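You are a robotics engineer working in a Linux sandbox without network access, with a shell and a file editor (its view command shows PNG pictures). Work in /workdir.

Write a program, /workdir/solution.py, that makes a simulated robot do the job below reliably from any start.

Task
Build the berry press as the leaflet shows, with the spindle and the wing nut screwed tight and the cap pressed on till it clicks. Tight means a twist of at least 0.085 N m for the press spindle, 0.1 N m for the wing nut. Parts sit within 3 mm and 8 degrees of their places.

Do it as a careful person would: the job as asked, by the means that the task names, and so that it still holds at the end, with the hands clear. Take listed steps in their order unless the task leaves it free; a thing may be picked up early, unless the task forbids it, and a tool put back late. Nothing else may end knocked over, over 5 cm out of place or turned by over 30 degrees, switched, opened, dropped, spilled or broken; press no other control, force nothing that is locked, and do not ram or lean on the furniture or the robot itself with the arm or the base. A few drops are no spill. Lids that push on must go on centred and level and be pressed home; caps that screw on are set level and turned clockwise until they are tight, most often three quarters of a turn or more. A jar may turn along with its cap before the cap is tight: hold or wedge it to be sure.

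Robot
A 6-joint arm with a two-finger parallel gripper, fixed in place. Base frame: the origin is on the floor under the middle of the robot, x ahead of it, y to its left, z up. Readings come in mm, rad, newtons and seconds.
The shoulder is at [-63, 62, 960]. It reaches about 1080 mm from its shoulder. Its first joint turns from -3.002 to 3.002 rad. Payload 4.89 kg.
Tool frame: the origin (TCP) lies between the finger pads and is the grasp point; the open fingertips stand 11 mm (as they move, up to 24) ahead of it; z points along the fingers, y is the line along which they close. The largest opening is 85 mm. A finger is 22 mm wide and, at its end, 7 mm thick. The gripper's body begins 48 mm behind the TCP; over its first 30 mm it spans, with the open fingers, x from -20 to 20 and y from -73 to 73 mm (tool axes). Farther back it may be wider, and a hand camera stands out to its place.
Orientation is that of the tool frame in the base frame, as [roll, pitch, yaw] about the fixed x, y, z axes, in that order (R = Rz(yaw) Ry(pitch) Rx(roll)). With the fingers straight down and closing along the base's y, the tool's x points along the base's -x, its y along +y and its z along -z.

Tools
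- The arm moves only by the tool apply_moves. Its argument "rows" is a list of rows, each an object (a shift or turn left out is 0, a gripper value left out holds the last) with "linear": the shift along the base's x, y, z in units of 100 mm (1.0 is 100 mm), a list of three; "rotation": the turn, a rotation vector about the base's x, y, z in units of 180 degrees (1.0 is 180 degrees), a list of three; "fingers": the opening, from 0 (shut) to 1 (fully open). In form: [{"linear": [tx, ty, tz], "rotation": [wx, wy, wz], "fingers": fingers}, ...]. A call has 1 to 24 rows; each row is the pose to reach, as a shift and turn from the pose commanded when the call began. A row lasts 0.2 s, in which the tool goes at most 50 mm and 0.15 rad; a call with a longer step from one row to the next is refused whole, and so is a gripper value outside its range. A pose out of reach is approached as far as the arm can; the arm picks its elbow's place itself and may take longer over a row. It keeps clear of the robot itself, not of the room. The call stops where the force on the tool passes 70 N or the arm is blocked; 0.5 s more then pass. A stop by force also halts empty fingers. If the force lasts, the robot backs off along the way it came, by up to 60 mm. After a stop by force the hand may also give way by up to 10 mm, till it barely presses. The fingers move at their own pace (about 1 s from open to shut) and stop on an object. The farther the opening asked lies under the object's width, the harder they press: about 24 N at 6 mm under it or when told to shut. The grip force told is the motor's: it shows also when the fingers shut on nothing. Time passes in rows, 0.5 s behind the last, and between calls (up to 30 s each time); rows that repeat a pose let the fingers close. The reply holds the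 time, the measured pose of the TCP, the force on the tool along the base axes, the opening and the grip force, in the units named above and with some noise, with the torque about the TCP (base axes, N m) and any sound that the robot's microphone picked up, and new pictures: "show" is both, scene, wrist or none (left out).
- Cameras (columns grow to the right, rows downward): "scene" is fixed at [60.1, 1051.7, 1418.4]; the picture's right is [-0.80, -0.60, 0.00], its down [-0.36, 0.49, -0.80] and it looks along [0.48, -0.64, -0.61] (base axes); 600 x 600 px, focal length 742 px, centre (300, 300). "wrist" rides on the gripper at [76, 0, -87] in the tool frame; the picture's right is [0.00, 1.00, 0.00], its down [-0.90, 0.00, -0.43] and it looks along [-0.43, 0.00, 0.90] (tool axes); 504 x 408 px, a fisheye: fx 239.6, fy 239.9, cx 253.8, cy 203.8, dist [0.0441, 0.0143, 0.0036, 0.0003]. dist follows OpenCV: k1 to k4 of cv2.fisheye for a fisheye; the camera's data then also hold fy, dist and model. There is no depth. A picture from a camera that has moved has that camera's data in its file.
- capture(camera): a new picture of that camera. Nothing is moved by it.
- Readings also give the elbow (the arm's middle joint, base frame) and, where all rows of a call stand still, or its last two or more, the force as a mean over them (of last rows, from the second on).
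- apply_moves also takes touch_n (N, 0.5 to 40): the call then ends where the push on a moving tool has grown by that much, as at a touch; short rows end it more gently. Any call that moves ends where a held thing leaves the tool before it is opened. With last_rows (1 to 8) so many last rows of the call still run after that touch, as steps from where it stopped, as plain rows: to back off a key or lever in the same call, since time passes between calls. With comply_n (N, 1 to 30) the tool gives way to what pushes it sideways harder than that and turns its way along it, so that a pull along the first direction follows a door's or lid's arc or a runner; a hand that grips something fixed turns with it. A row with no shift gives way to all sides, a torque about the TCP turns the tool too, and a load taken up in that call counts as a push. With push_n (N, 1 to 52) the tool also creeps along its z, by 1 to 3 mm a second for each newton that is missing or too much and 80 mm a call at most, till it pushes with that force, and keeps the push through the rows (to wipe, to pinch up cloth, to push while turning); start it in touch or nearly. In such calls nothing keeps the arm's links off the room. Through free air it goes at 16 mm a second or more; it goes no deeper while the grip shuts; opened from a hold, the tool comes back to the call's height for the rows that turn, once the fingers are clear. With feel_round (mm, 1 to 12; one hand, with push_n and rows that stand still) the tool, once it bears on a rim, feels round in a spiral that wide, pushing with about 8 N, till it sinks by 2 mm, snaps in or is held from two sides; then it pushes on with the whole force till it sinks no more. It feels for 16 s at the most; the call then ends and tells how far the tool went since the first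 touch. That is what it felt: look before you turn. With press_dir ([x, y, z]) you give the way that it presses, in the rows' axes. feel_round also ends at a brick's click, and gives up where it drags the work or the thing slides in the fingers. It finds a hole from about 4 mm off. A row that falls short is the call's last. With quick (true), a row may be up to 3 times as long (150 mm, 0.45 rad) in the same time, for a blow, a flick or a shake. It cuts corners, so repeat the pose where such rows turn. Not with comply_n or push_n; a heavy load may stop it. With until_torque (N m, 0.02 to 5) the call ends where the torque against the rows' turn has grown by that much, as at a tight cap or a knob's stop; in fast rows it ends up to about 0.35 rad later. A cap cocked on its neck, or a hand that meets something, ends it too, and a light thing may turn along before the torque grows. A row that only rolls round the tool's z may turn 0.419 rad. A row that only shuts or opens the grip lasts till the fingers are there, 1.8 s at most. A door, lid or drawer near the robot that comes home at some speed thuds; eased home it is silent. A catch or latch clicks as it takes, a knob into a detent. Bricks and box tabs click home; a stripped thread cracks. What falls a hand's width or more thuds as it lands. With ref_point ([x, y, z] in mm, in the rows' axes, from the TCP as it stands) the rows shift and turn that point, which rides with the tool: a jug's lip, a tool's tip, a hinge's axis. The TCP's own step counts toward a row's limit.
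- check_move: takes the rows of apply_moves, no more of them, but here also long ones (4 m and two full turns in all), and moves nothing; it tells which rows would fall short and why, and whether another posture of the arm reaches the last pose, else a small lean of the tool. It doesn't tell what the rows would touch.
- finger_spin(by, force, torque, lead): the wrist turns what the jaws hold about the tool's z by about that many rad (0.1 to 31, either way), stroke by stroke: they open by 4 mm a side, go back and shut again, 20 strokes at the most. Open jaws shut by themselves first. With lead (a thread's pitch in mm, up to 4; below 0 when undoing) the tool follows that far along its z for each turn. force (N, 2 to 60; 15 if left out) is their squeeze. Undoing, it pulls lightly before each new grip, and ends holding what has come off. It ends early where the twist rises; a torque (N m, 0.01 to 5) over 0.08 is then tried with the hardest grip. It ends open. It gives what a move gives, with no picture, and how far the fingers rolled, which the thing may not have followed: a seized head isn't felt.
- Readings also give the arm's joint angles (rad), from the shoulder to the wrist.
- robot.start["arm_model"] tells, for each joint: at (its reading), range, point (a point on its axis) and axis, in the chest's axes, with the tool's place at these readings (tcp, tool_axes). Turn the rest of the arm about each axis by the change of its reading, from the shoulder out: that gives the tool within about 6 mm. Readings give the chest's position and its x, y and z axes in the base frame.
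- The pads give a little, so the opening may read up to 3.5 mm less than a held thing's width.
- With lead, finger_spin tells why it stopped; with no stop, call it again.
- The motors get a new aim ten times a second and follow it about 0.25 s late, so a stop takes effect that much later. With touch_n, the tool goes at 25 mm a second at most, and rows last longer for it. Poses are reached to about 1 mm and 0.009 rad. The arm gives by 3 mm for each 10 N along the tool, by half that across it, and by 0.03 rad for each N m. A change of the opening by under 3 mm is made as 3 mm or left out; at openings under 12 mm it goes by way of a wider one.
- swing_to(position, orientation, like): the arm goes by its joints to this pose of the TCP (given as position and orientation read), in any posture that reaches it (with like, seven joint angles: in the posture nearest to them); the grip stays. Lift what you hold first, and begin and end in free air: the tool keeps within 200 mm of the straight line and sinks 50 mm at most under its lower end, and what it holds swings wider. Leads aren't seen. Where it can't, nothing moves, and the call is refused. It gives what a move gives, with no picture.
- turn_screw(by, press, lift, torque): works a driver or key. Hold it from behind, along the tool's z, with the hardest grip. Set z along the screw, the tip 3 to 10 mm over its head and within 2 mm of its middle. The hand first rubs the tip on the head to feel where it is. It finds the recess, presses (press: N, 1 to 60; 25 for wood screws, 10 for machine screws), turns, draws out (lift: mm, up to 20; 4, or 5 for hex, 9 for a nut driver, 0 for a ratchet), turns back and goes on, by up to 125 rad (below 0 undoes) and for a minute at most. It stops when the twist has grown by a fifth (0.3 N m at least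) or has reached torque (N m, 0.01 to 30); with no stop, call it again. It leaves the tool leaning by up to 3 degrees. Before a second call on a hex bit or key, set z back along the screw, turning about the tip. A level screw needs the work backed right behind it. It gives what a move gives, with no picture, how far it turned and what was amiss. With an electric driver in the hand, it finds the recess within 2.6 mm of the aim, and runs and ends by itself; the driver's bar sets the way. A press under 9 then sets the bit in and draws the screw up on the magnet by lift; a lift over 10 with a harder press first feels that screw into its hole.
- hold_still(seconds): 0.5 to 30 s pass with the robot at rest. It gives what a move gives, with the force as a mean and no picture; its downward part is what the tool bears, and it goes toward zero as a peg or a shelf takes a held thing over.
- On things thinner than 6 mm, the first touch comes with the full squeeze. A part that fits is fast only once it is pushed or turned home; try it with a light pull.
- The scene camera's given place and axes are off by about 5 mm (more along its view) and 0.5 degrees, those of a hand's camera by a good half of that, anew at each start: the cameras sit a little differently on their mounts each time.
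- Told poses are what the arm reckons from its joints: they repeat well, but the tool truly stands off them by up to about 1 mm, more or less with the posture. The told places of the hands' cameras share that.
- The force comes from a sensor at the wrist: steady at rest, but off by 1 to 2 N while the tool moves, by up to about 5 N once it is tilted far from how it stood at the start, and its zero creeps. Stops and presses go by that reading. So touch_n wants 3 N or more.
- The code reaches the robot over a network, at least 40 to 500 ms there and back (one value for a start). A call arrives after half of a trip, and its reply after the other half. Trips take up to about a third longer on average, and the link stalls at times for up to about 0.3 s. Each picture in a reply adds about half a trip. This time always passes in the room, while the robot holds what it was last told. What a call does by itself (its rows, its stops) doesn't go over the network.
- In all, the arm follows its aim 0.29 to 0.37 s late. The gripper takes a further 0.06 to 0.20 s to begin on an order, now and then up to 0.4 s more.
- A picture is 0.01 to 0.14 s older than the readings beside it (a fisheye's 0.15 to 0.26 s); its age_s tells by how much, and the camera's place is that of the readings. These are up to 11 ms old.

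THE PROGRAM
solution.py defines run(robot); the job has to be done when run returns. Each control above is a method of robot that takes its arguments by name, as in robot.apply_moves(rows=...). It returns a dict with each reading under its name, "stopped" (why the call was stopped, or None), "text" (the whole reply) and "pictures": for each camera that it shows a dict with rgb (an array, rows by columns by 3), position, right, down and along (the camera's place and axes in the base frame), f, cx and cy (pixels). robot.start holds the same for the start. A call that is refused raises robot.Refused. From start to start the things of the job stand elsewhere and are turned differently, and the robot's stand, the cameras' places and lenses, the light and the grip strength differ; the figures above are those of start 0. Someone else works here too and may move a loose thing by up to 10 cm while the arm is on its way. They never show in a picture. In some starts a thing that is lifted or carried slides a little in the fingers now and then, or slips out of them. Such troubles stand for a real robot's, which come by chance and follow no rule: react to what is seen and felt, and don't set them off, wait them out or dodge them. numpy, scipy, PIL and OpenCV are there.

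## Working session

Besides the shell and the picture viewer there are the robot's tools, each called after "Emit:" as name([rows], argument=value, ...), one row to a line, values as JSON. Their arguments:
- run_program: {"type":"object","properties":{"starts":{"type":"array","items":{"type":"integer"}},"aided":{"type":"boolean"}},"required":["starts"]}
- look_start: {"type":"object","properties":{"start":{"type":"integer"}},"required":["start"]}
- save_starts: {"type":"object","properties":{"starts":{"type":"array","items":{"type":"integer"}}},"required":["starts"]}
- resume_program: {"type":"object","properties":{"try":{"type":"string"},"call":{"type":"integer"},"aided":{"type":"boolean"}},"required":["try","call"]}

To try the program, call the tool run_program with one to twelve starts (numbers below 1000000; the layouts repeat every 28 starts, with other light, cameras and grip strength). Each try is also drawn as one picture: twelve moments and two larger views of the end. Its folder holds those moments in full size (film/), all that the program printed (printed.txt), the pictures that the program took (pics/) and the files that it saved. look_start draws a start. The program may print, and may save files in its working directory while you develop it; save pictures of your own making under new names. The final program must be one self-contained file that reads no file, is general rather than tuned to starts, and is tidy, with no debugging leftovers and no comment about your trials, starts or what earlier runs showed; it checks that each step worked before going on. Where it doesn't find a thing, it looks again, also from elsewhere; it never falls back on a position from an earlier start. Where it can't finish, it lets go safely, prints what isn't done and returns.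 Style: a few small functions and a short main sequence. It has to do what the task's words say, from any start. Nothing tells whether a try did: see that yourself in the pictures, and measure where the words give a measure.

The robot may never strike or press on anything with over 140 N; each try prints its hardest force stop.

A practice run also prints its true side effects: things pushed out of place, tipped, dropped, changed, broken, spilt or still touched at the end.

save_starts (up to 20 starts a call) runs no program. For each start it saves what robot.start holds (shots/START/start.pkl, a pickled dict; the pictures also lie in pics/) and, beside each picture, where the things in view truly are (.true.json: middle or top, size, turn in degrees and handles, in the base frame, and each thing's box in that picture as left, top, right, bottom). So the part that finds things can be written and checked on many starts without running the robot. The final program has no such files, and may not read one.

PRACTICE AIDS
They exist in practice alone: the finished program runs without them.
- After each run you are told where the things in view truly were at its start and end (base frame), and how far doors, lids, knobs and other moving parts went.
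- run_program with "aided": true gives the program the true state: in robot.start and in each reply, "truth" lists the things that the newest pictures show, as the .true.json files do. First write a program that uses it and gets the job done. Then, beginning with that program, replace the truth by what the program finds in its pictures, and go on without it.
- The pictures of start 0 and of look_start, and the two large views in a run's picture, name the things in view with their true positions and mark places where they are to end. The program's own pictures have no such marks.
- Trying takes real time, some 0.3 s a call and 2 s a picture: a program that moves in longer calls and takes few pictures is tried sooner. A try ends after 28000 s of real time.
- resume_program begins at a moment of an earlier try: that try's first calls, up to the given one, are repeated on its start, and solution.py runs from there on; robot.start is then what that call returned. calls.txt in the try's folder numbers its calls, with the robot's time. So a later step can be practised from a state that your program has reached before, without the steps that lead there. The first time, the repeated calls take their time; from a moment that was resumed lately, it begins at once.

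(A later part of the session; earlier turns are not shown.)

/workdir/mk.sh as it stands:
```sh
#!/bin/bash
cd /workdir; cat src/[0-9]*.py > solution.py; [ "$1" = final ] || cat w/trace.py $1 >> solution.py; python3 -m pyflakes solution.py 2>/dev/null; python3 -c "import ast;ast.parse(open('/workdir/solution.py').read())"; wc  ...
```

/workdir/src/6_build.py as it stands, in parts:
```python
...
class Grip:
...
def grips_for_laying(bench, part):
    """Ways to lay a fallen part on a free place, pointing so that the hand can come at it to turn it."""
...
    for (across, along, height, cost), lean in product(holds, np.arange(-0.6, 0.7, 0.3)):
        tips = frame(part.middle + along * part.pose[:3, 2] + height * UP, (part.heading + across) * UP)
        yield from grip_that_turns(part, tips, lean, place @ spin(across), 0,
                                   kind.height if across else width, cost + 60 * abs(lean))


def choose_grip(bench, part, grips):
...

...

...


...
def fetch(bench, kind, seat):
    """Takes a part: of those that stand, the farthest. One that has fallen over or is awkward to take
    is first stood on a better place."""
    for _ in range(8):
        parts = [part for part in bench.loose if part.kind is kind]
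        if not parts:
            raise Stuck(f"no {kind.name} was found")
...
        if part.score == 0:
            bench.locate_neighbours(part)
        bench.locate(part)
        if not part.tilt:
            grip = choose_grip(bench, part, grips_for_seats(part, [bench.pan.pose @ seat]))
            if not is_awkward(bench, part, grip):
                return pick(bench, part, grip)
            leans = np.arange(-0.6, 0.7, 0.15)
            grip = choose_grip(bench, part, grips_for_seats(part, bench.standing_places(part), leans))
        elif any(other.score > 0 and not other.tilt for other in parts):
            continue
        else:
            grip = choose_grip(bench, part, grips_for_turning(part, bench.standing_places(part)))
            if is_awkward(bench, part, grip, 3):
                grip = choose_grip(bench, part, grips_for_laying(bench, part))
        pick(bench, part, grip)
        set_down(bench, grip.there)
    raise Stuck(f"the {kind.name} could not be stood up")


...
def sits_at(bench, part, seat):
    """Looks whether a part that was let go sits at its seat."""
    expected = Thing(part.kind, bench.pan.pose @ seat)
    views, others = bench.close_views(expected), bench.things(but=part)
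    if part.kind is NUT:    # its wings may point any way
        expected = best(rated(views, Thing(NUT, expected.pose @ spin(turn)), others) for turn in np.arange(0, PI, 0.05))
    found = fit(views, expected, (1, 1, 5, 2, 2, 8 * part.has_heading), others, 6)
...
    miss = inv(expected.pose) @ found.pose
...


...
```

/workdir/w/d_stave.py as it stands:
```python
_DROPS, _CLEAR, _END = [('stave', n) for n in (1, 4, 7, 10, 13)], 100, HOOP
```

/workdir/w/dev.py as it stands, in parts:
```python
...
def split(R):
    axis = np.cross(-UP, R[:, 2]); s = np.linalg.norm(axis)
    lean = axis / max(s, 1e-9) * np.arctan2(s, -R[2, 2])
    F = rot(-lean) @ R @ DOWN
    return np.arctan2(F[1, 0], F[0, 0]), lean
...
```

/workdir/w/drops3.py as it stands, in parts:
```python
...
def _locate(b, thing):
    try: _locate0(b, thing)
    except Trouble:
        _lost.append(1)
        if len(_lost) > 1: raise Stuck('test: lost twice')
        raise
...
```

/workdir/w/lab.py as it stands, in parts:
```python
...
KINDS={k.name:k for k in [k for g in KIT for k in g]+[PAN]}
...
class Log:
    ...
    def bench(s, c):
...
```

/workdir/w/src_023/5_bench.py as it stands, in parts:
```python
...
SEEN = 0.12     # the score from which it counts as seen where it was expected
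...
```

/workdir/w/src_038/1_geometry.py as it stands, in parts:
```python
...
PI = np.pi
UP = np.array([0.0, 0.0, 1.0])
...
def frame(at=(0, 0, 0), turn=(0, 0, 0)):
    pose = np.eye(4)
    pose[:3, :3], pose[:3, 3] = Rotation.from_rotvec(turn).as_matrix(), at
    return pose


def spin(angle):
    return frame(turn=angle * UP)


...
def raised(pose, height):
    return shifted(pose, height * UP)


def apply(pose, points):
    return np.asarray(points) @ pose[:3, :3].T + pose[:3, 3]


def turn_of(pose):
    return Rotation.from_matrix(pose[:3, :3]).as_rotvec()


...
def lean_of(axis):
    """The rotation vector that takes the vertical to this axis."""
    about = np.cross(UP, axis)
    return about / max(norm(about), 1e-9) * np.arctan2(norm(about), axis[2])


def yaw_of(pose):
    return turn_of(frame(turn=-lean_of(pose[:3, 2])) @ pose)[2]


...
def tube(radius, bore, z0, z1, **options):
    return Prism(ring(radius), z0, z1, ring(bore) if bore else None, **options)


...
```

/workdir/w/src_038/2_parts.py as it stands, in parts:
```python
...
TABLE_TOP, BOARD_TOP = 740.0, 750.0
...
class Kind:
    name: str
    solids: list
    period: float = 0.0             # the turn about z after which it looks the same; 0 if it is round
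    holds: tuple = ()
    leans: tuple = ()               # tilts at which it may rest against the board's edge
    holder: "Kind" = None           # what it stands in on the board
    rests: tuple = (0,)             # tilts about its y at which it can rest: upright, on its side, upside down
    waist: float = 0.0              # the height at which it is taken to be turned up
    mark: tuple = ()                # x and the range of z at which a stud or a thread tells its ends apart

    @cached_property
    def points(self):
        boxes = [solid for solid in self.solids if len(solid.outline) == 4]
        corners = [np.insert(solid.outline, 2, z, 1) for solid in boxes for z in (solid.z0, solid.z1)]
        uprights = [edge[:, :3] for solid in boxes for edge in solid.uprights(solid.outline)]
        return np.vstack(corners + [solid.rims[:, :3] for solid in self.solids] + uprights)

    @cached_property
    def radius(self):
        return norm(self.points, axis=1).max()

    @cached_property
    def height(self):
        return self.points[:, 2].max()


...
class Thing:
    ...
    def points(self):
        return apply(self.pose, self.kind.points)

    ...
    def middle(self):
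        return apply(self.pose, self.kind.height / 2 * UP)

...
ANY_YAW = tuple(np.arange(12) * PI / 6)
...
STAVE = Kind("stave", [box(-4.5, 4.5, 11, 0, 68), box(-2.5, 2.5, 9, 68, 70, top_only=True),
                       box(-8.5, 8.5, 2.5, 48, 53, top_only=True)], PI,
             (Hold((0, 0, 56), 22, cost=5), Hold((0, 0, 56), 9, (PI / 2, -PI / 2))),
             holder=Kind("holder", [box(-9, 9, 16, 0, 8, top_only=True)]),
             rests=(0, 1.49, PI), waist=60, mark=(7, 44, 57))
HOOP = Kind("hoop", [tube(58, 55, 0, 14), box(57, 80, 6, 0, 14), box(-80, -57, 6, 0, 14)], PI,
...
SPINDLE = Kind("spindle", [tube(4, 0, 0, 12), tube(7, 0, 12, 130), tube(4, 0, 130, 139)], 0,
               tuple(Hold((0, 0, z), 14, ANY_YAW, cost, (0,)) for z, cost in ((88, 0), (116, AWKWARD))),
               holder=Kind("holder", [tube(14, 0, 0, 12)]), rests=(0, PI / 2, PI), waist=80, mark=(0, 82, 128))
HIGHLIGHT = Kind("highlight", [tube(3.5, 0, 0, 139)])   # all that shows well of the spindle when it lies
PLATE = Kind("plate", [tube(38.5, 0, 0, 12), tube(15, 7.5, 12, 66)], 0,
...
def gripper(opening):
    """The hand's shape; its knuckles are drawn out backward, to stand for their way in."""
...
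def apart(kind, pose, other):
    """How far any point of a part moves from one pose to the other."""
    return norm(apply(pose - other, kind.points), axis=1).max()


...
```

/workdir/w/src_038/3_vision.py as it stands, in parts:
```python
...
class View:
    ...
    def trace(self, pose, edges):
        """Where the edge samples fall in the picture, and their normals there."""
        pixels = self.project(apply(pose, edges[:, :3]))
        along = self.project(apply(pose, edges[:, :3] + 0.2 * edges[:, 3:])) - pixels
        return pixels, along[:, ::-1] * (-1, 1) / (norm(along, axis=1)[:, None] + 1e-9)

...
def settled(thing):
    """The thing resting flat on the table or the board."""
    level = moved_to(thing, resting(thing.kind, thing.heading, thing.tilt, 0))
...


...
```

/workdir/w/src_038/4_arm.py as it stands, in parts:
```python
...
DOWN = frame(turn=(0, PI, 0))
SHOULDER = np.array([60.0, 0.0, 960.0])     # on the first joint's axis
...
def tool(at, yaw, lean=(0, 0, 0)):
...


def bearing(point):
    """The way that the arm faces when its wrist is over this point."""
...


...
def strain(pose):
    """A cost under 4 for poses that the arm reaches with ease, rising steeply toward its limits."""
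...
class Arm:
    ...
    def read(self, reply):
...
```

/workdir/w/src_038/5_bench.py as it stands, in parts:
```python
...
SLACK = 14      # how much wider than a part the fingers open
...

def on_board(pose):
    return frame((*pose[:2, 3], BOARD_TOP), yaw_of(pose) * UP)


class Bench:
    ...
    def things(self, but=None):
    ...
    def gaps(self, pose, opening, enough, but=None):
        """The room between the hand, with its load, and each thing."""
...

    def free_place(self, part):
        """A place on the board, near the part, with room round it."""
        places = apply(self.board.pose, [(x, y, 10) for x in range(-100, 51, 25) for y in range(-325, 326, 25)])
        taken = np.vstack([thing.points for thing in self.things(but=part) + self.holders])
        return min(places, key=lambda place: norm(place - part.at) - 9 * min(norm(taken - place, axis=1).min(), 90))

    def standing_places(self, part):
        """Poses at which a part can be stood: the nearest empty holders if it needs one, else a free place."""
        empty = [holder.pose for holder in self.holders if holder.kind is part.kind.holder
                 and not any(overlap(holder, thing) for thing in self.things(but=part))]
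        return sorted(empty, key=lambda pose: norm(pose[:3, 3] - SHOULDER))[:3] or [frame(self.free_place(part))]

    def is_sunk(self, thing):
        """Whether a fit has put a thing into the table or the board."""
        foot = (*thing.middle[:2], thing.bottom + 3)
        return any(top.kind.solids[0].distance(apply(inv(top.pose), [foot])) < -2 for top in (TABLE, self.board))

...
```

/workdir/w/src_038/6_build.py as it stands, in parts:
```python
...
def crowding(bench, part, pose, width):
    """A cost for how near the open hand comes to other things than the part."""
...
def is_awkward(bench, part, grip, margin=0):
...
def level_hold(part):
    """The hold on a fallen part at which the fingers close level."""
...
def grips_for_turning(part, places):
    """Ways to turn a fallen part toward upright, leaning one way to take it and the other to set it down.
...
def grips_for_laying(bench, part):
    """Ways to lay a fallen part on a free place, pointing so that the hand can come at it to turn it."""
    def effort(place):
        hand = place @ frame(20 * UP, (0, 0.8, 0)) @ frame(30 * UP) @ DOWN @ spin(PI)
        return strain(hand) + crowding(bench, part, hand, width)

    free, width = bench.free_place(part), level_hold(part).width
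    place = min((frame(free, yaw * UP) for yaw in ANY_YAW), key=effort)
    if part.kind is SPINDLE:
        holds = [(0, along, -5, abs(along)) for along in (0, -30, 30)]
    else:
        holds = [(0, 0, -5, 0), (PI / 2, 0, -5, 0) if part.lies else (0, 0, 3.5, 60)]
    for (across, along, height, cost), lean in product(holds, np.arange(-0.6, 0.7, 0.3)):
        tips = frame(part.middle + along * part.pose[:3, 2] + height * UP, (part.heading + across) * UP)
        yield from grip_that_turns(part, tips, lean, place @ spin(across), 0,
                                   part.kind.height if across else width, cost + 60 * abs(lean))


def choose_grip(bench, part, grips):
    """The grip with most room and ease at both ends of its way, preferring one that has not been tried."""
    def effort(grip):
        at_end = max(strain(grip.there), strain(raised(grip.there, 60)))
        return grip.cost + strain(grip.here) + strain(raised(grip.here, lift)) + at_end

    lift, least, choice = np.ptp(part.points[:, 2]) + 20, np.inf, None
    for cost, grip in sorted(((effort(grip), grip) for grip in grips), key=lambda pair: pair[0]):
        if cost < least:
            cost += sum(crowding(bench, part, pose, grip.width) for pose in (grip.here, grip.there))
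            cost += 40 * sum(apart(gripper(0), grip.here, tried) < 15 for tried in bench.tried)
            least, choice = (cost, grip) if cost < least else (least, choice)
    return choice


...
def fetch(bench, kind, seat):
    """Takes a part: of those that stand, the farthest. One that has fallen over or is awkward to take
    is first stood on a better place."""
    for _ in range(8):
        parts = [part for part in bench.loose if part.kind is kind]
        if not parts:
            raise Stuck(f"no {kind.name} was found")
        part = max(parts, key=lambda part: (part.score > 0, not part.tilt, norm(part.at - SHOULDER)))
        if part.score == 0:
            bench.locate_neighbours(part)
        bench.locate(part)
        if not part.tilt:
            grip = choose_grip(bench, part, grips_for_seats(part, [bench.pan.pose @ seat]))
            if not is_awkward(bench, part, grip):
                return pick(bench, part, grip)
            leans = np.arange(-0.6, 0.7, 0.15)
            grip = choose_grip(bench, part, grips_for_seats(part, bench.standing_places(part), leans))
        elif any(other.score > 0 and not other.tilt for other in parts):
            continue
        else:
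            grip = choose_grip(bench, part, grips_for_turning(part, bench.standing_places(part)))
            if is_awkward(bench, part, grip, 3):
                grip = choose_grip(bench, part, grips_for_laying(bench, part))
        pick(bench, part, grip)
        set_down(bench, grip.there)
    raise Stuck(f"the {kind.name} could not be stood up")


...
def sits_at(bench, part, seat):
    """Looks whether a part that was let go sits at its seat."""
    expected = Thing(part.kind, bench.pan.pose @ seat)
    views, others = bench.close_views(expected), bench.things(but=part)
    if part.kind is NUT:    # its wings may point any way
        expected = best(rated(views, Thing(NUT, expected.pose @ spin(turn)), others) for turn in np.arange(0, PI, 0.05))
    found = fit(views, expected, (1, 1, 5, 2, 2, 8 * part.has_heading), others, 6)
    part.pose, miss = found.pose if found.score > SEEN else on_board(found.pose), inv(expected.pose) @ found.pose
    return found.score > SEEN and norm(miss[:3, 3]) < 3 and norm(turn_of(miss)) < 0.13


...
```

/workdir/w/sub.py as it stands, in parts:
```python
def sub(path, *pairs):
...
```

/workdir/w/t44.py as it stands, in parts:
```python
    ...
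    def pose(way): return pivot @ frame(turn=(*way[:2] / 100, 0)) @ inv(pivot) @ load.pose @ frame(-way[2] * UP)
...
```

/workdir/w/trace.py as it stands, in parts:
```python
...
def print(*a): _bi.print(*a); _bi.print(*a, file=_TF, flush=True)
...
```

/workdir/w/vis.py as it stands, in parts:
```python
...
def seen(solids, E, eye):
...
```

```bash
cd /workdir/w && cat sub.py && cat > e10.py <<'E'
from sub import sub
sub('../src/2_parts.py',
 ('''    waist: float = 0.0              # the height at which it is taken to be turned up
''','''    waist: float = 0.0              # the height at which it is taken to be turned up
    alongs: tuple = (0,)            # how far from its middle it may be taken to be laid elsewhere
'''),
 ('''             rests=(0, 1.49, PI), waist=60, mark=(7, 44, 57))''',
  '''             rests=(0, 1.49, PI), waist=60, alongs=(-8, -22), mark=(7, 44, 57))'''),
 ('''               holder=Kind("holder", [tube(14, 0, 0, 12)]), rests=(0, PI / 2, PI), waist=80, mark=(0, 82, 128))''',
  '''               holder=Kind("holder", [tube(14, 0, 0, 12)]),
               rests=(0, PI / 2, PI), waist=80, alongs=(0, -30, 30), mark=(0, 82, 128))'''))
sub('../src/5_bench.py',
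 ('''    def free_place(self, part):
        """A place on the board, near the part, with room round it."""
        places = apply(self.board.pose, [(x, y, 10) for x in range(-100, 51, 25) for y in range(-325, 326, 25)])
        taken = np.vstack([thing.points for thing in self.things(but=part) + self.holders])
        return min(places, key=lambda place: norm(place - part.at) - 9 * min(norm(taken - place, axis=1).min(), 90))
''','''    def free_places(self, part):
        """Other places on the board, each with a cost: low if it is near the part, in reach and has room round it."""
        places = apply(self.board.pose, [(x, y, 10) for x in range(-100, 51, 25) for y in range(-325, 326, 25)])
        taken = np.vstack([thing.points for thing in self.things(but=part) + self.holders])
        for place in places[norm(places - part.middle, axis=1) > 20]:
            room, reach = min(norm(taken - place, axis=1).min(), 90), strain(tool(place + 100 * UP, bearing(place)))
            yield norm(place - part.at) / 3 + 3 * (90 - room) + reach, frame(place)
'''),
 ('''        return sorted(empty, key=lambda pose: norm(pose[:3, 3] - SHOULDER))[:3] or [frame(self.free_place(part))]
''','''        return sorted(empty, key=lambda pose: norm(pose[:3, 3] - SHOULDER))[:3] or [cheapest(self.free_places(part))]
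'''),
 ('''        foot = (*thing.middle[:2], thing.bottom + 3)
''','''        foot = (*thing.points[thing.points[:, 2] < thing.points[:, 2].min() + 3, :2].mean(0), thing.bottom + 3)
'''),
 ('''def on_board(pose):
''','''def cheapest(offers, extra=lambda option: 0):
    """Of pairs of a cost and an option, the best option; the extra cost is reckoned only where it may matter."""
    least, choice = np.inf, None
    for cost, option in sorted(offers, key=lambda offer: offer[0]):
        if cost < least and (cost := cost + extra(option)) < least:
            least, choice = cost, option
    return choice


def on_board(pose):
'''))
sub('../src/6_build.py',
 ('''    def effort(place):
        hand = place @ frame(20 * UP, (0, 0.8, 0)) @ frame(30 * UP) @ DOWN @ spin(PI)
        return strain(hand) + crowding(bench, part, hand, width)

    free, width = bench.free_place(part), level_hold(part).width
    place = min((frame(free, yaw * UP) for yaw in ANY_YAW), key=effort)
    if part.kind is SPINDLE:
        holds = [(0, along, -5, abs(along)) for along in (0, -30, 30)]
    else:
        holds = [(0, 0, -5, 0), (PI / 2, 0, -5, 0) if part.lies else (0, 0, 3.5, 60)]
''','''    kind, width = part.kind, level_hold(part).width
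    hand = frame((kind.waist - kind.height / 2, 0, 20), (0, 0.8, 0)) @ frame(30 * UP) @ DOWN @ spin(PI)
    places = [(cost, free @ spin(yaw)) for cost, free in bench.free_places(part) for yaw in ANY_YAW]
    place = cheapest(((cost + max(strain(raised(place @ hand, lift)) for lift in (0, 60)), place) for cost, place in places),
                     lambda place: crowding(bench, part, place @ hand, width))
    holds = [(0, along, -5, abs(along)) for along in kind.alongs]
    if kind is not SPINDLE:
        holds.append((PI / 2, 0, -5, 2e3 * part.pose[2, 2] ** 2) if part.lies else (0, 0, 3.5, 60))
'''),
 ('''                                   part.kind.height if across else width, cost + 60 * abs(lean))
''','''                                   kind.height if across else width, cost + 60 * abs(lean))
'''),
 ('''    lift, least, choice = np.ptp(part.points[:, 2]) + 20, np.inf, None
    for cost, grip in sorted(((effort(grip), grip) for grip in grips), key=lambda pair: pair[0]):
        if cost < least:
            cost += sum(crowding(bench, part, pose, grip.width) for pose in (grip.here, grip.there))
            cost += 40 * sum(apart(gripper(0), grip.here, tried) < 15 for tried in bench.tried)
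            least, choice = (cost, grip) if cost < least else (least, choice)
    return choice
''','''    def risk(grip):
        tries = sum(apart(gripper(0), grip.here, tried) < 15 for tried in bench.tried)
        return 40 * tries + sum(crowding(bench, part, pose, grip.width) for pose in (grip.here, grip.there))

    lift = np.ptp(part.points[:, 2]) + 20
    return cheapest(((effort(grip), grip) for grip in grips), risk)
'''),
 ('''        part = max(parts, key=lambda part: (part.score > 0, not part.tilt, norm(part.at - SHOULDER)))
''','''        part = max(parts, key=lambda p: (p.score > 0, p.bottom > BOARD_TOP + 15, not p.tilt, norm(p.at - SHOULDER)))
'''),
 ('''    part.pose, miss = found.pose if found.score > SEEN else on_board(found.pose), inv(expected.pose) @ found.pose
    return found.score > SEEN and norm(miss[:3, 3]) < 3 and norm(turn_of(miss)) < 0.13
''','''    part.pose, part.score = (found.pose, found.score) if found.score > SEEN else (on_board(found.pose), 0)
    miss = inv(expected.pose) @ found.pose
    return part.score > 0 and norm(miss[:3, 3]) < 3 and norm(turn_of(miss)) < 0.13
'''))
E
python3 e10.py; grep -n "free_place\b" ../src/*.py trace.py; awk 'length>120{print FILENAME": "FNR}' ../src/*.py
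```

```text
def sub(path, *pairs):
    s=open(path).read()
    for a,b in pairs:
        assert s.count(a)>=1, a
        s=s.replace(a,b)
    open(path,'w').write(s)
../src/6_build.py: 77
```

```bash
cd /workdir/w && cat > e11.py <<'E'
from sub import sub
sub('../src/5_bench.py',
 ('''            yield norm(place - part.at) / 3 + 3 * (90 - room) + reach, frame(place)''',
  '''            yield norm(place - part.at) / 9 + 90 - room + reach, frame(place)'''))
sub('../src/6_build.py',
 ('''    places = [(cost, free @ spin(yaw)) for cost, free in bench.free_places(part) for yaw in ANY_YAW]
    place = cheapest(((cost + max(strain(raised(place @ hand, lift)) for lift in (0, 60)), place) for cost, place in places),
                     lambda place: crowding(bench, part, place @ hand, width))
''','''    places = [(cost + strain(raised(free @ spin(yaw) @ hand, 60)), free @ spin(yaw))
              for cost, free in bench.free_places(part) for yaw in ANY_YAW]
    place = cheapest(places, lambda place: strain(place @ hand) + crowding(bench, part, place @ hand, width))
'''),
 ('''(p.score > 0, p.bottom > BOARD_TOP + 15, not p.tilt, norm(p.at - SHOULDER))''','''(p.score > 0, not p.tilt, p.bottom > BOARD_TOP + 15, norm(p.at - SHOULDER))'''))
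E
python3 e11.py; cat > t103.py <<'E'
exec(open('lab.py').read())
import re
def g(b,p,r): return 'w%.0f '%r.width+' '.join('at %s yaw %.0f lean %.0f gap %.1f strain %.0f |'%(x[:3,3].round(),np.degrees(yaw_of(x@DOWN)),np.degrees(norm(lean_of(-x[:3,2]))),b.gaps(x,r.width+SLACK,10,p).min(),strain(x)) for x in (r.here,r.there))+' cost %.0f'%r.cost
for d in sorted(glob.glob('/workdir/runs/039_*')):
    run=d.split('/')[-1]; L=Log(run); tr=open(d+'/trace.txt').read(); seen=[]
    first=[i for i in L.ids if sum(n=='stave' for n,p in L.raw[i][5]['loose'])==10][0]
    hold=[Thing(KINDS[n].holder,p) for n,p in L.raw[first][5]['loose'] if KINDS[n].holder]
    for c,at in re.findall(r'c(\d+)\] measure True stave \[([^\]]*)\] yaw \S+ tilt (?:[7-9]\d|1[01]\d)\..*\n.*grip w.*\n.*grip w',tr):
        c=int(c); at=np.array(at.split(),float)
        if any(norm(at-s)<15 for s in seen): continue
        seen.append(at); b=L.bench([i for i in L.ids if i>c][0]); b.holders=hold
        p=min((t for t in b.loose if t.kind is STAVE),key=lambda t:norm(t.at-at))
        t0=time.process_time(); r=choose_grip(b,p,grips_for_laying(b,p)); t1=time.process_time()-t0
        print(run[-3:],c,'%.1fs'%t1,g(b,p,r))
        new=r.there@inv(r.here)@p.pose; p.pose=settled(Thing(STAVE,new)).pose
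        r=choose_grip(b,p,grips_for_turning(p,b.standing_places(p))); print('      then',is_awkward(b,p,r,3),g(b,p,r))
E
python3 t103.py
```

```text
171 378 0.3s w9 at [468. 871. 778.] yaw -152 lean 17 gap 2.7 strain 100 | at [388. 569. 780.] yaw 60 lean 17 gap 4.2 strain 0 | cost 40
      then False w22 at [354. 509. 777.] yaw 60 lean 40 gap 3.3 strain 0 | at [374. 703. 827.] yaw -89 lean 45 gap 10.0 strain 3 | cost 3
171 392 0.5s w70 at [421. 787. 769.] yaw 89 lean 17 gap 2.2 strain 1 | at [370. 646. 770.] yaw -30 lean 17 gap 5.8 strain 2 | cost 21
      then False w22 at [354. 609. 777.] yaw 60 lean 40 gap 3.3 strain 0 | at [374. 703. 827.] yaw -89 lean 45 gap 10.0 strain 3 | cost 3
171 508 0.4s w70 at [400. 754. 772.] yaw -19 lean 0 gap 2.7 strain 1 | at [399. 519. 773.] yaw 120 lean 0 gap 10.0 strain 1 | cost 32
      then False w22 at [364. 499. 777.] yaw 30 lean 40 gap 3.3 strain 0 | at [374. 703. 827.] yaw -89 lean 45 gap 10.0 strain 3 | cost 2
171 573 0.6s w70 at [461. 719. 770.] yaw 29 lean 0 gap -1.4 strain 0 | at [399. 519. 772.] yaw -60 lean 0 gap 10.0 strain 2 | cost 1
      then False w22 at [364. 499. 777.] yaw 30 lean 40 gap 3.3 strain 0 | at [374. 703. 827.] yaw -89 lean 45 gap 10.0 strain 3 | cost 2
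171 614 0.2s w22 at [434. 709. 789.] yaw -89 lean 0 gap 8.4 strain 2 | at [406. 523. 777.] yaw 30 lean 0 gap 4.3 strain 0 | cost 8
      then False w22 at [364. 499. 777.] yaw 30 lean 40 gap 3.3 strain 0 | at [374. 703. 827.] yaw -89 lean 45 gap 10.0 strain 3 | cost 2
171 679 0.4s w22 at [434. 697. 779.] yaw 91 lean 0 gap 3.3 strain 1 | at [378. 551. 779.] yaw 60 lean 0 gap 6.9 strain 0 | cost 8
      then False w22 at [354. 509. 777.] yaw 60 lean 40 gap 3.3 strain 0 | at [374. 703. 827.] yaw -89 lean 45 gap 10.0 strain 3 | cost 3
174 300 0.9s w22 at [475. 678. 811.] yaw 90 lean 17 gap 6.8 strain 1 | at [467. 620. 811.] yaw 180 lean 17 gap 5.5 strain 2 | cost 78
      then True w22 at [456. 620. 825.] yaw 180 lean 50 gap 10.0 strain 2 | at [475. 697. 745.] yaw 90 lean 130 gap -25.0 strain 2574 | cost 22
174 313 0.5s w9 at [601. 644. 778.] yaw -59 lean 17 gap 2.3 strain 2 | at [625. 445. 779.] yaw 30 lean 17 gap 2.1 strain 0 | cost 26
      then False w22 at [590. 425. 777.] yaw 30 lean 40 gap 3.3 strain 0 | at [475. 699. 826.] yaw -90 lean 45 gap 8.5 strain 2 | cost 2
174 326 0.5s w9 at [621. 625. 777.] yaw -60 lean 34 gap 1.6 strain 2 | at [620. 442. 777.] yaw 30 lean 34 gap 1.8 strain 0 | cost 44
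      then False w22 at [590. 425. 777.] yaw 30 lean 40 gap 3.3 strain 0 | at [475. 699. 826.] yaw -90 lean 45 gap 8.5 strain 2 | cost 2
174 404 0.4s w70 at [441. 806. 775.] yaw 89 lean 0 gap 5.8 strain 1 | at [474. 620. 780.] yaw 120 lean 0 gap 10.0 strain 1 | cost 135
      then False w22 at [437. 598. 775.] yaw 30 lean 50 gap 2.3 strain 0 | at [535. 656. 829.] yaw -90 lean 36 gap 10.0 strain 2 | cost 2
177 356 0.2s w70 at [467. 890. 775.] yaw 91 lean 34 gap 2.1 strain 1 | at [521. 526. 775.] yaw -60 lean 34 gap 3.7 strain 2 | cost 108
      then False w22 at [491. 498. 777.] yaw 30 lean 40 gap 3.3 strain 0 | at [375. 793. 826.] yaw -91 lean 45 gap 10.0 strain 227 | cost 2
177 371 0.5s w22 at [371. 751. 795.] yaw 82 lean 0 gap 5.1 strain 0 | at [526. 668. 796.] yaw -90 lean 0 gap 10.0 strain 2 | cost 8
      then True w22 at [526. 650. 825.] yaw -90 lean 50 gap 10.0 strain 2 | at [376. 702. 745.] yaw 91 lean 130 gap -24.9 strain 28 | cost 23
177 386 0.3s w9 at [460. 765. 786.] yaw 180 lean 0 gap 4.4 strain 2 | at [433. 293. 787.] yaw -0 lean 0 gap 10.0 strain 0 | cost 8
      then False w22 at [385. 293. 777.] yaw -0 lean 40 gap 3.3 strain 1 | at [435. 748. 826.] yaw -91 lean 45 gap 6.0 strain 3 | cost 2
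177 400 0.5s w70 at [529. 670. 768.] yaw 29 lean 0 gap 6.8 strain 0 | at [425. 293. 768.] yaw 90 lean 0 gap 6.9 strain 1 | cost 13
      then False w22 at [385. 293. 777.] yaw -0 lean 40 gap 3.3 strain 1 | at [435. 748. 826.] yaw -91 lean 45 gap 6.0 strain 3 | cost 2
180 341 0.3s w70 at [535. 736. 770.] yaw 89 lean 0 gap 1.2 strain 1 | at [600. 694. 772.] yaw -90 lean 0 gap 2.9 strain 2 | cost 0
      then False w22 at [559. 694. 777.] yaw -0 lean 40 gap 3.3 strain 1 | at [535. 648. 826.] yaw -90 lean 45 gap 10.0 strain 2 | cost 2
189 282 0.2s w22 at [479. 743. 792.] yaw -175 lean 0 gap 5.6 strain 2 | at [393. 479. 792.] yaw 30 lean 0 gap 10.0 strain 0 | cost 22
      then False w22 at [340. 449. 777.] yaw 30 lean 40 gap 3.0 strain 0 | at [375. 653. 827.] yaw -90 lean 45 gap 10.0 strain 3 | cost 2
189 292 0.6s w22 at [447. 638. 776.] yaw 91 lean 17 gap 1.5 strain 1 | at [388. 476. 777.] yaw 30 lean 17 gap 2.6 strain 0 | cost 26
      then False w22 at [340. 449. 777.] yaw 30 lean 40 gap 3.0 strain 0 | at [375. 653. 827.] yaw -90 lean 45 gap 10.0 strain 3 | cost 2
189 378 0.2s w70 at [450. 651. 770.] yaw 134 lean 0 gap 8.3 strain 1 | at [375. 469. 771.] yaw 120 lean 0 gap 9.7 strain 1 | cost 1
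      then False w22 at [340. 449. 777.] yaw 30 lean 40 gap 3.0 strain 0 | at [375. 653. 827.] yaw -90 lean 45 gap 10.0 strain 3 | cost 2
```

```bash
cd /workdir; echo "_DROPS, _CLEAR, _END = [('stave', n) for n in (3, 8)], 0, HOOP" > w/d_stave.py; sed -i 's/if len(_lost) > 1/if len(_lost) > 2/' w/drops3.py; ./mk.sh "w/d_stave.py w/drops3.py"
```

```text
1512 solution.py
```

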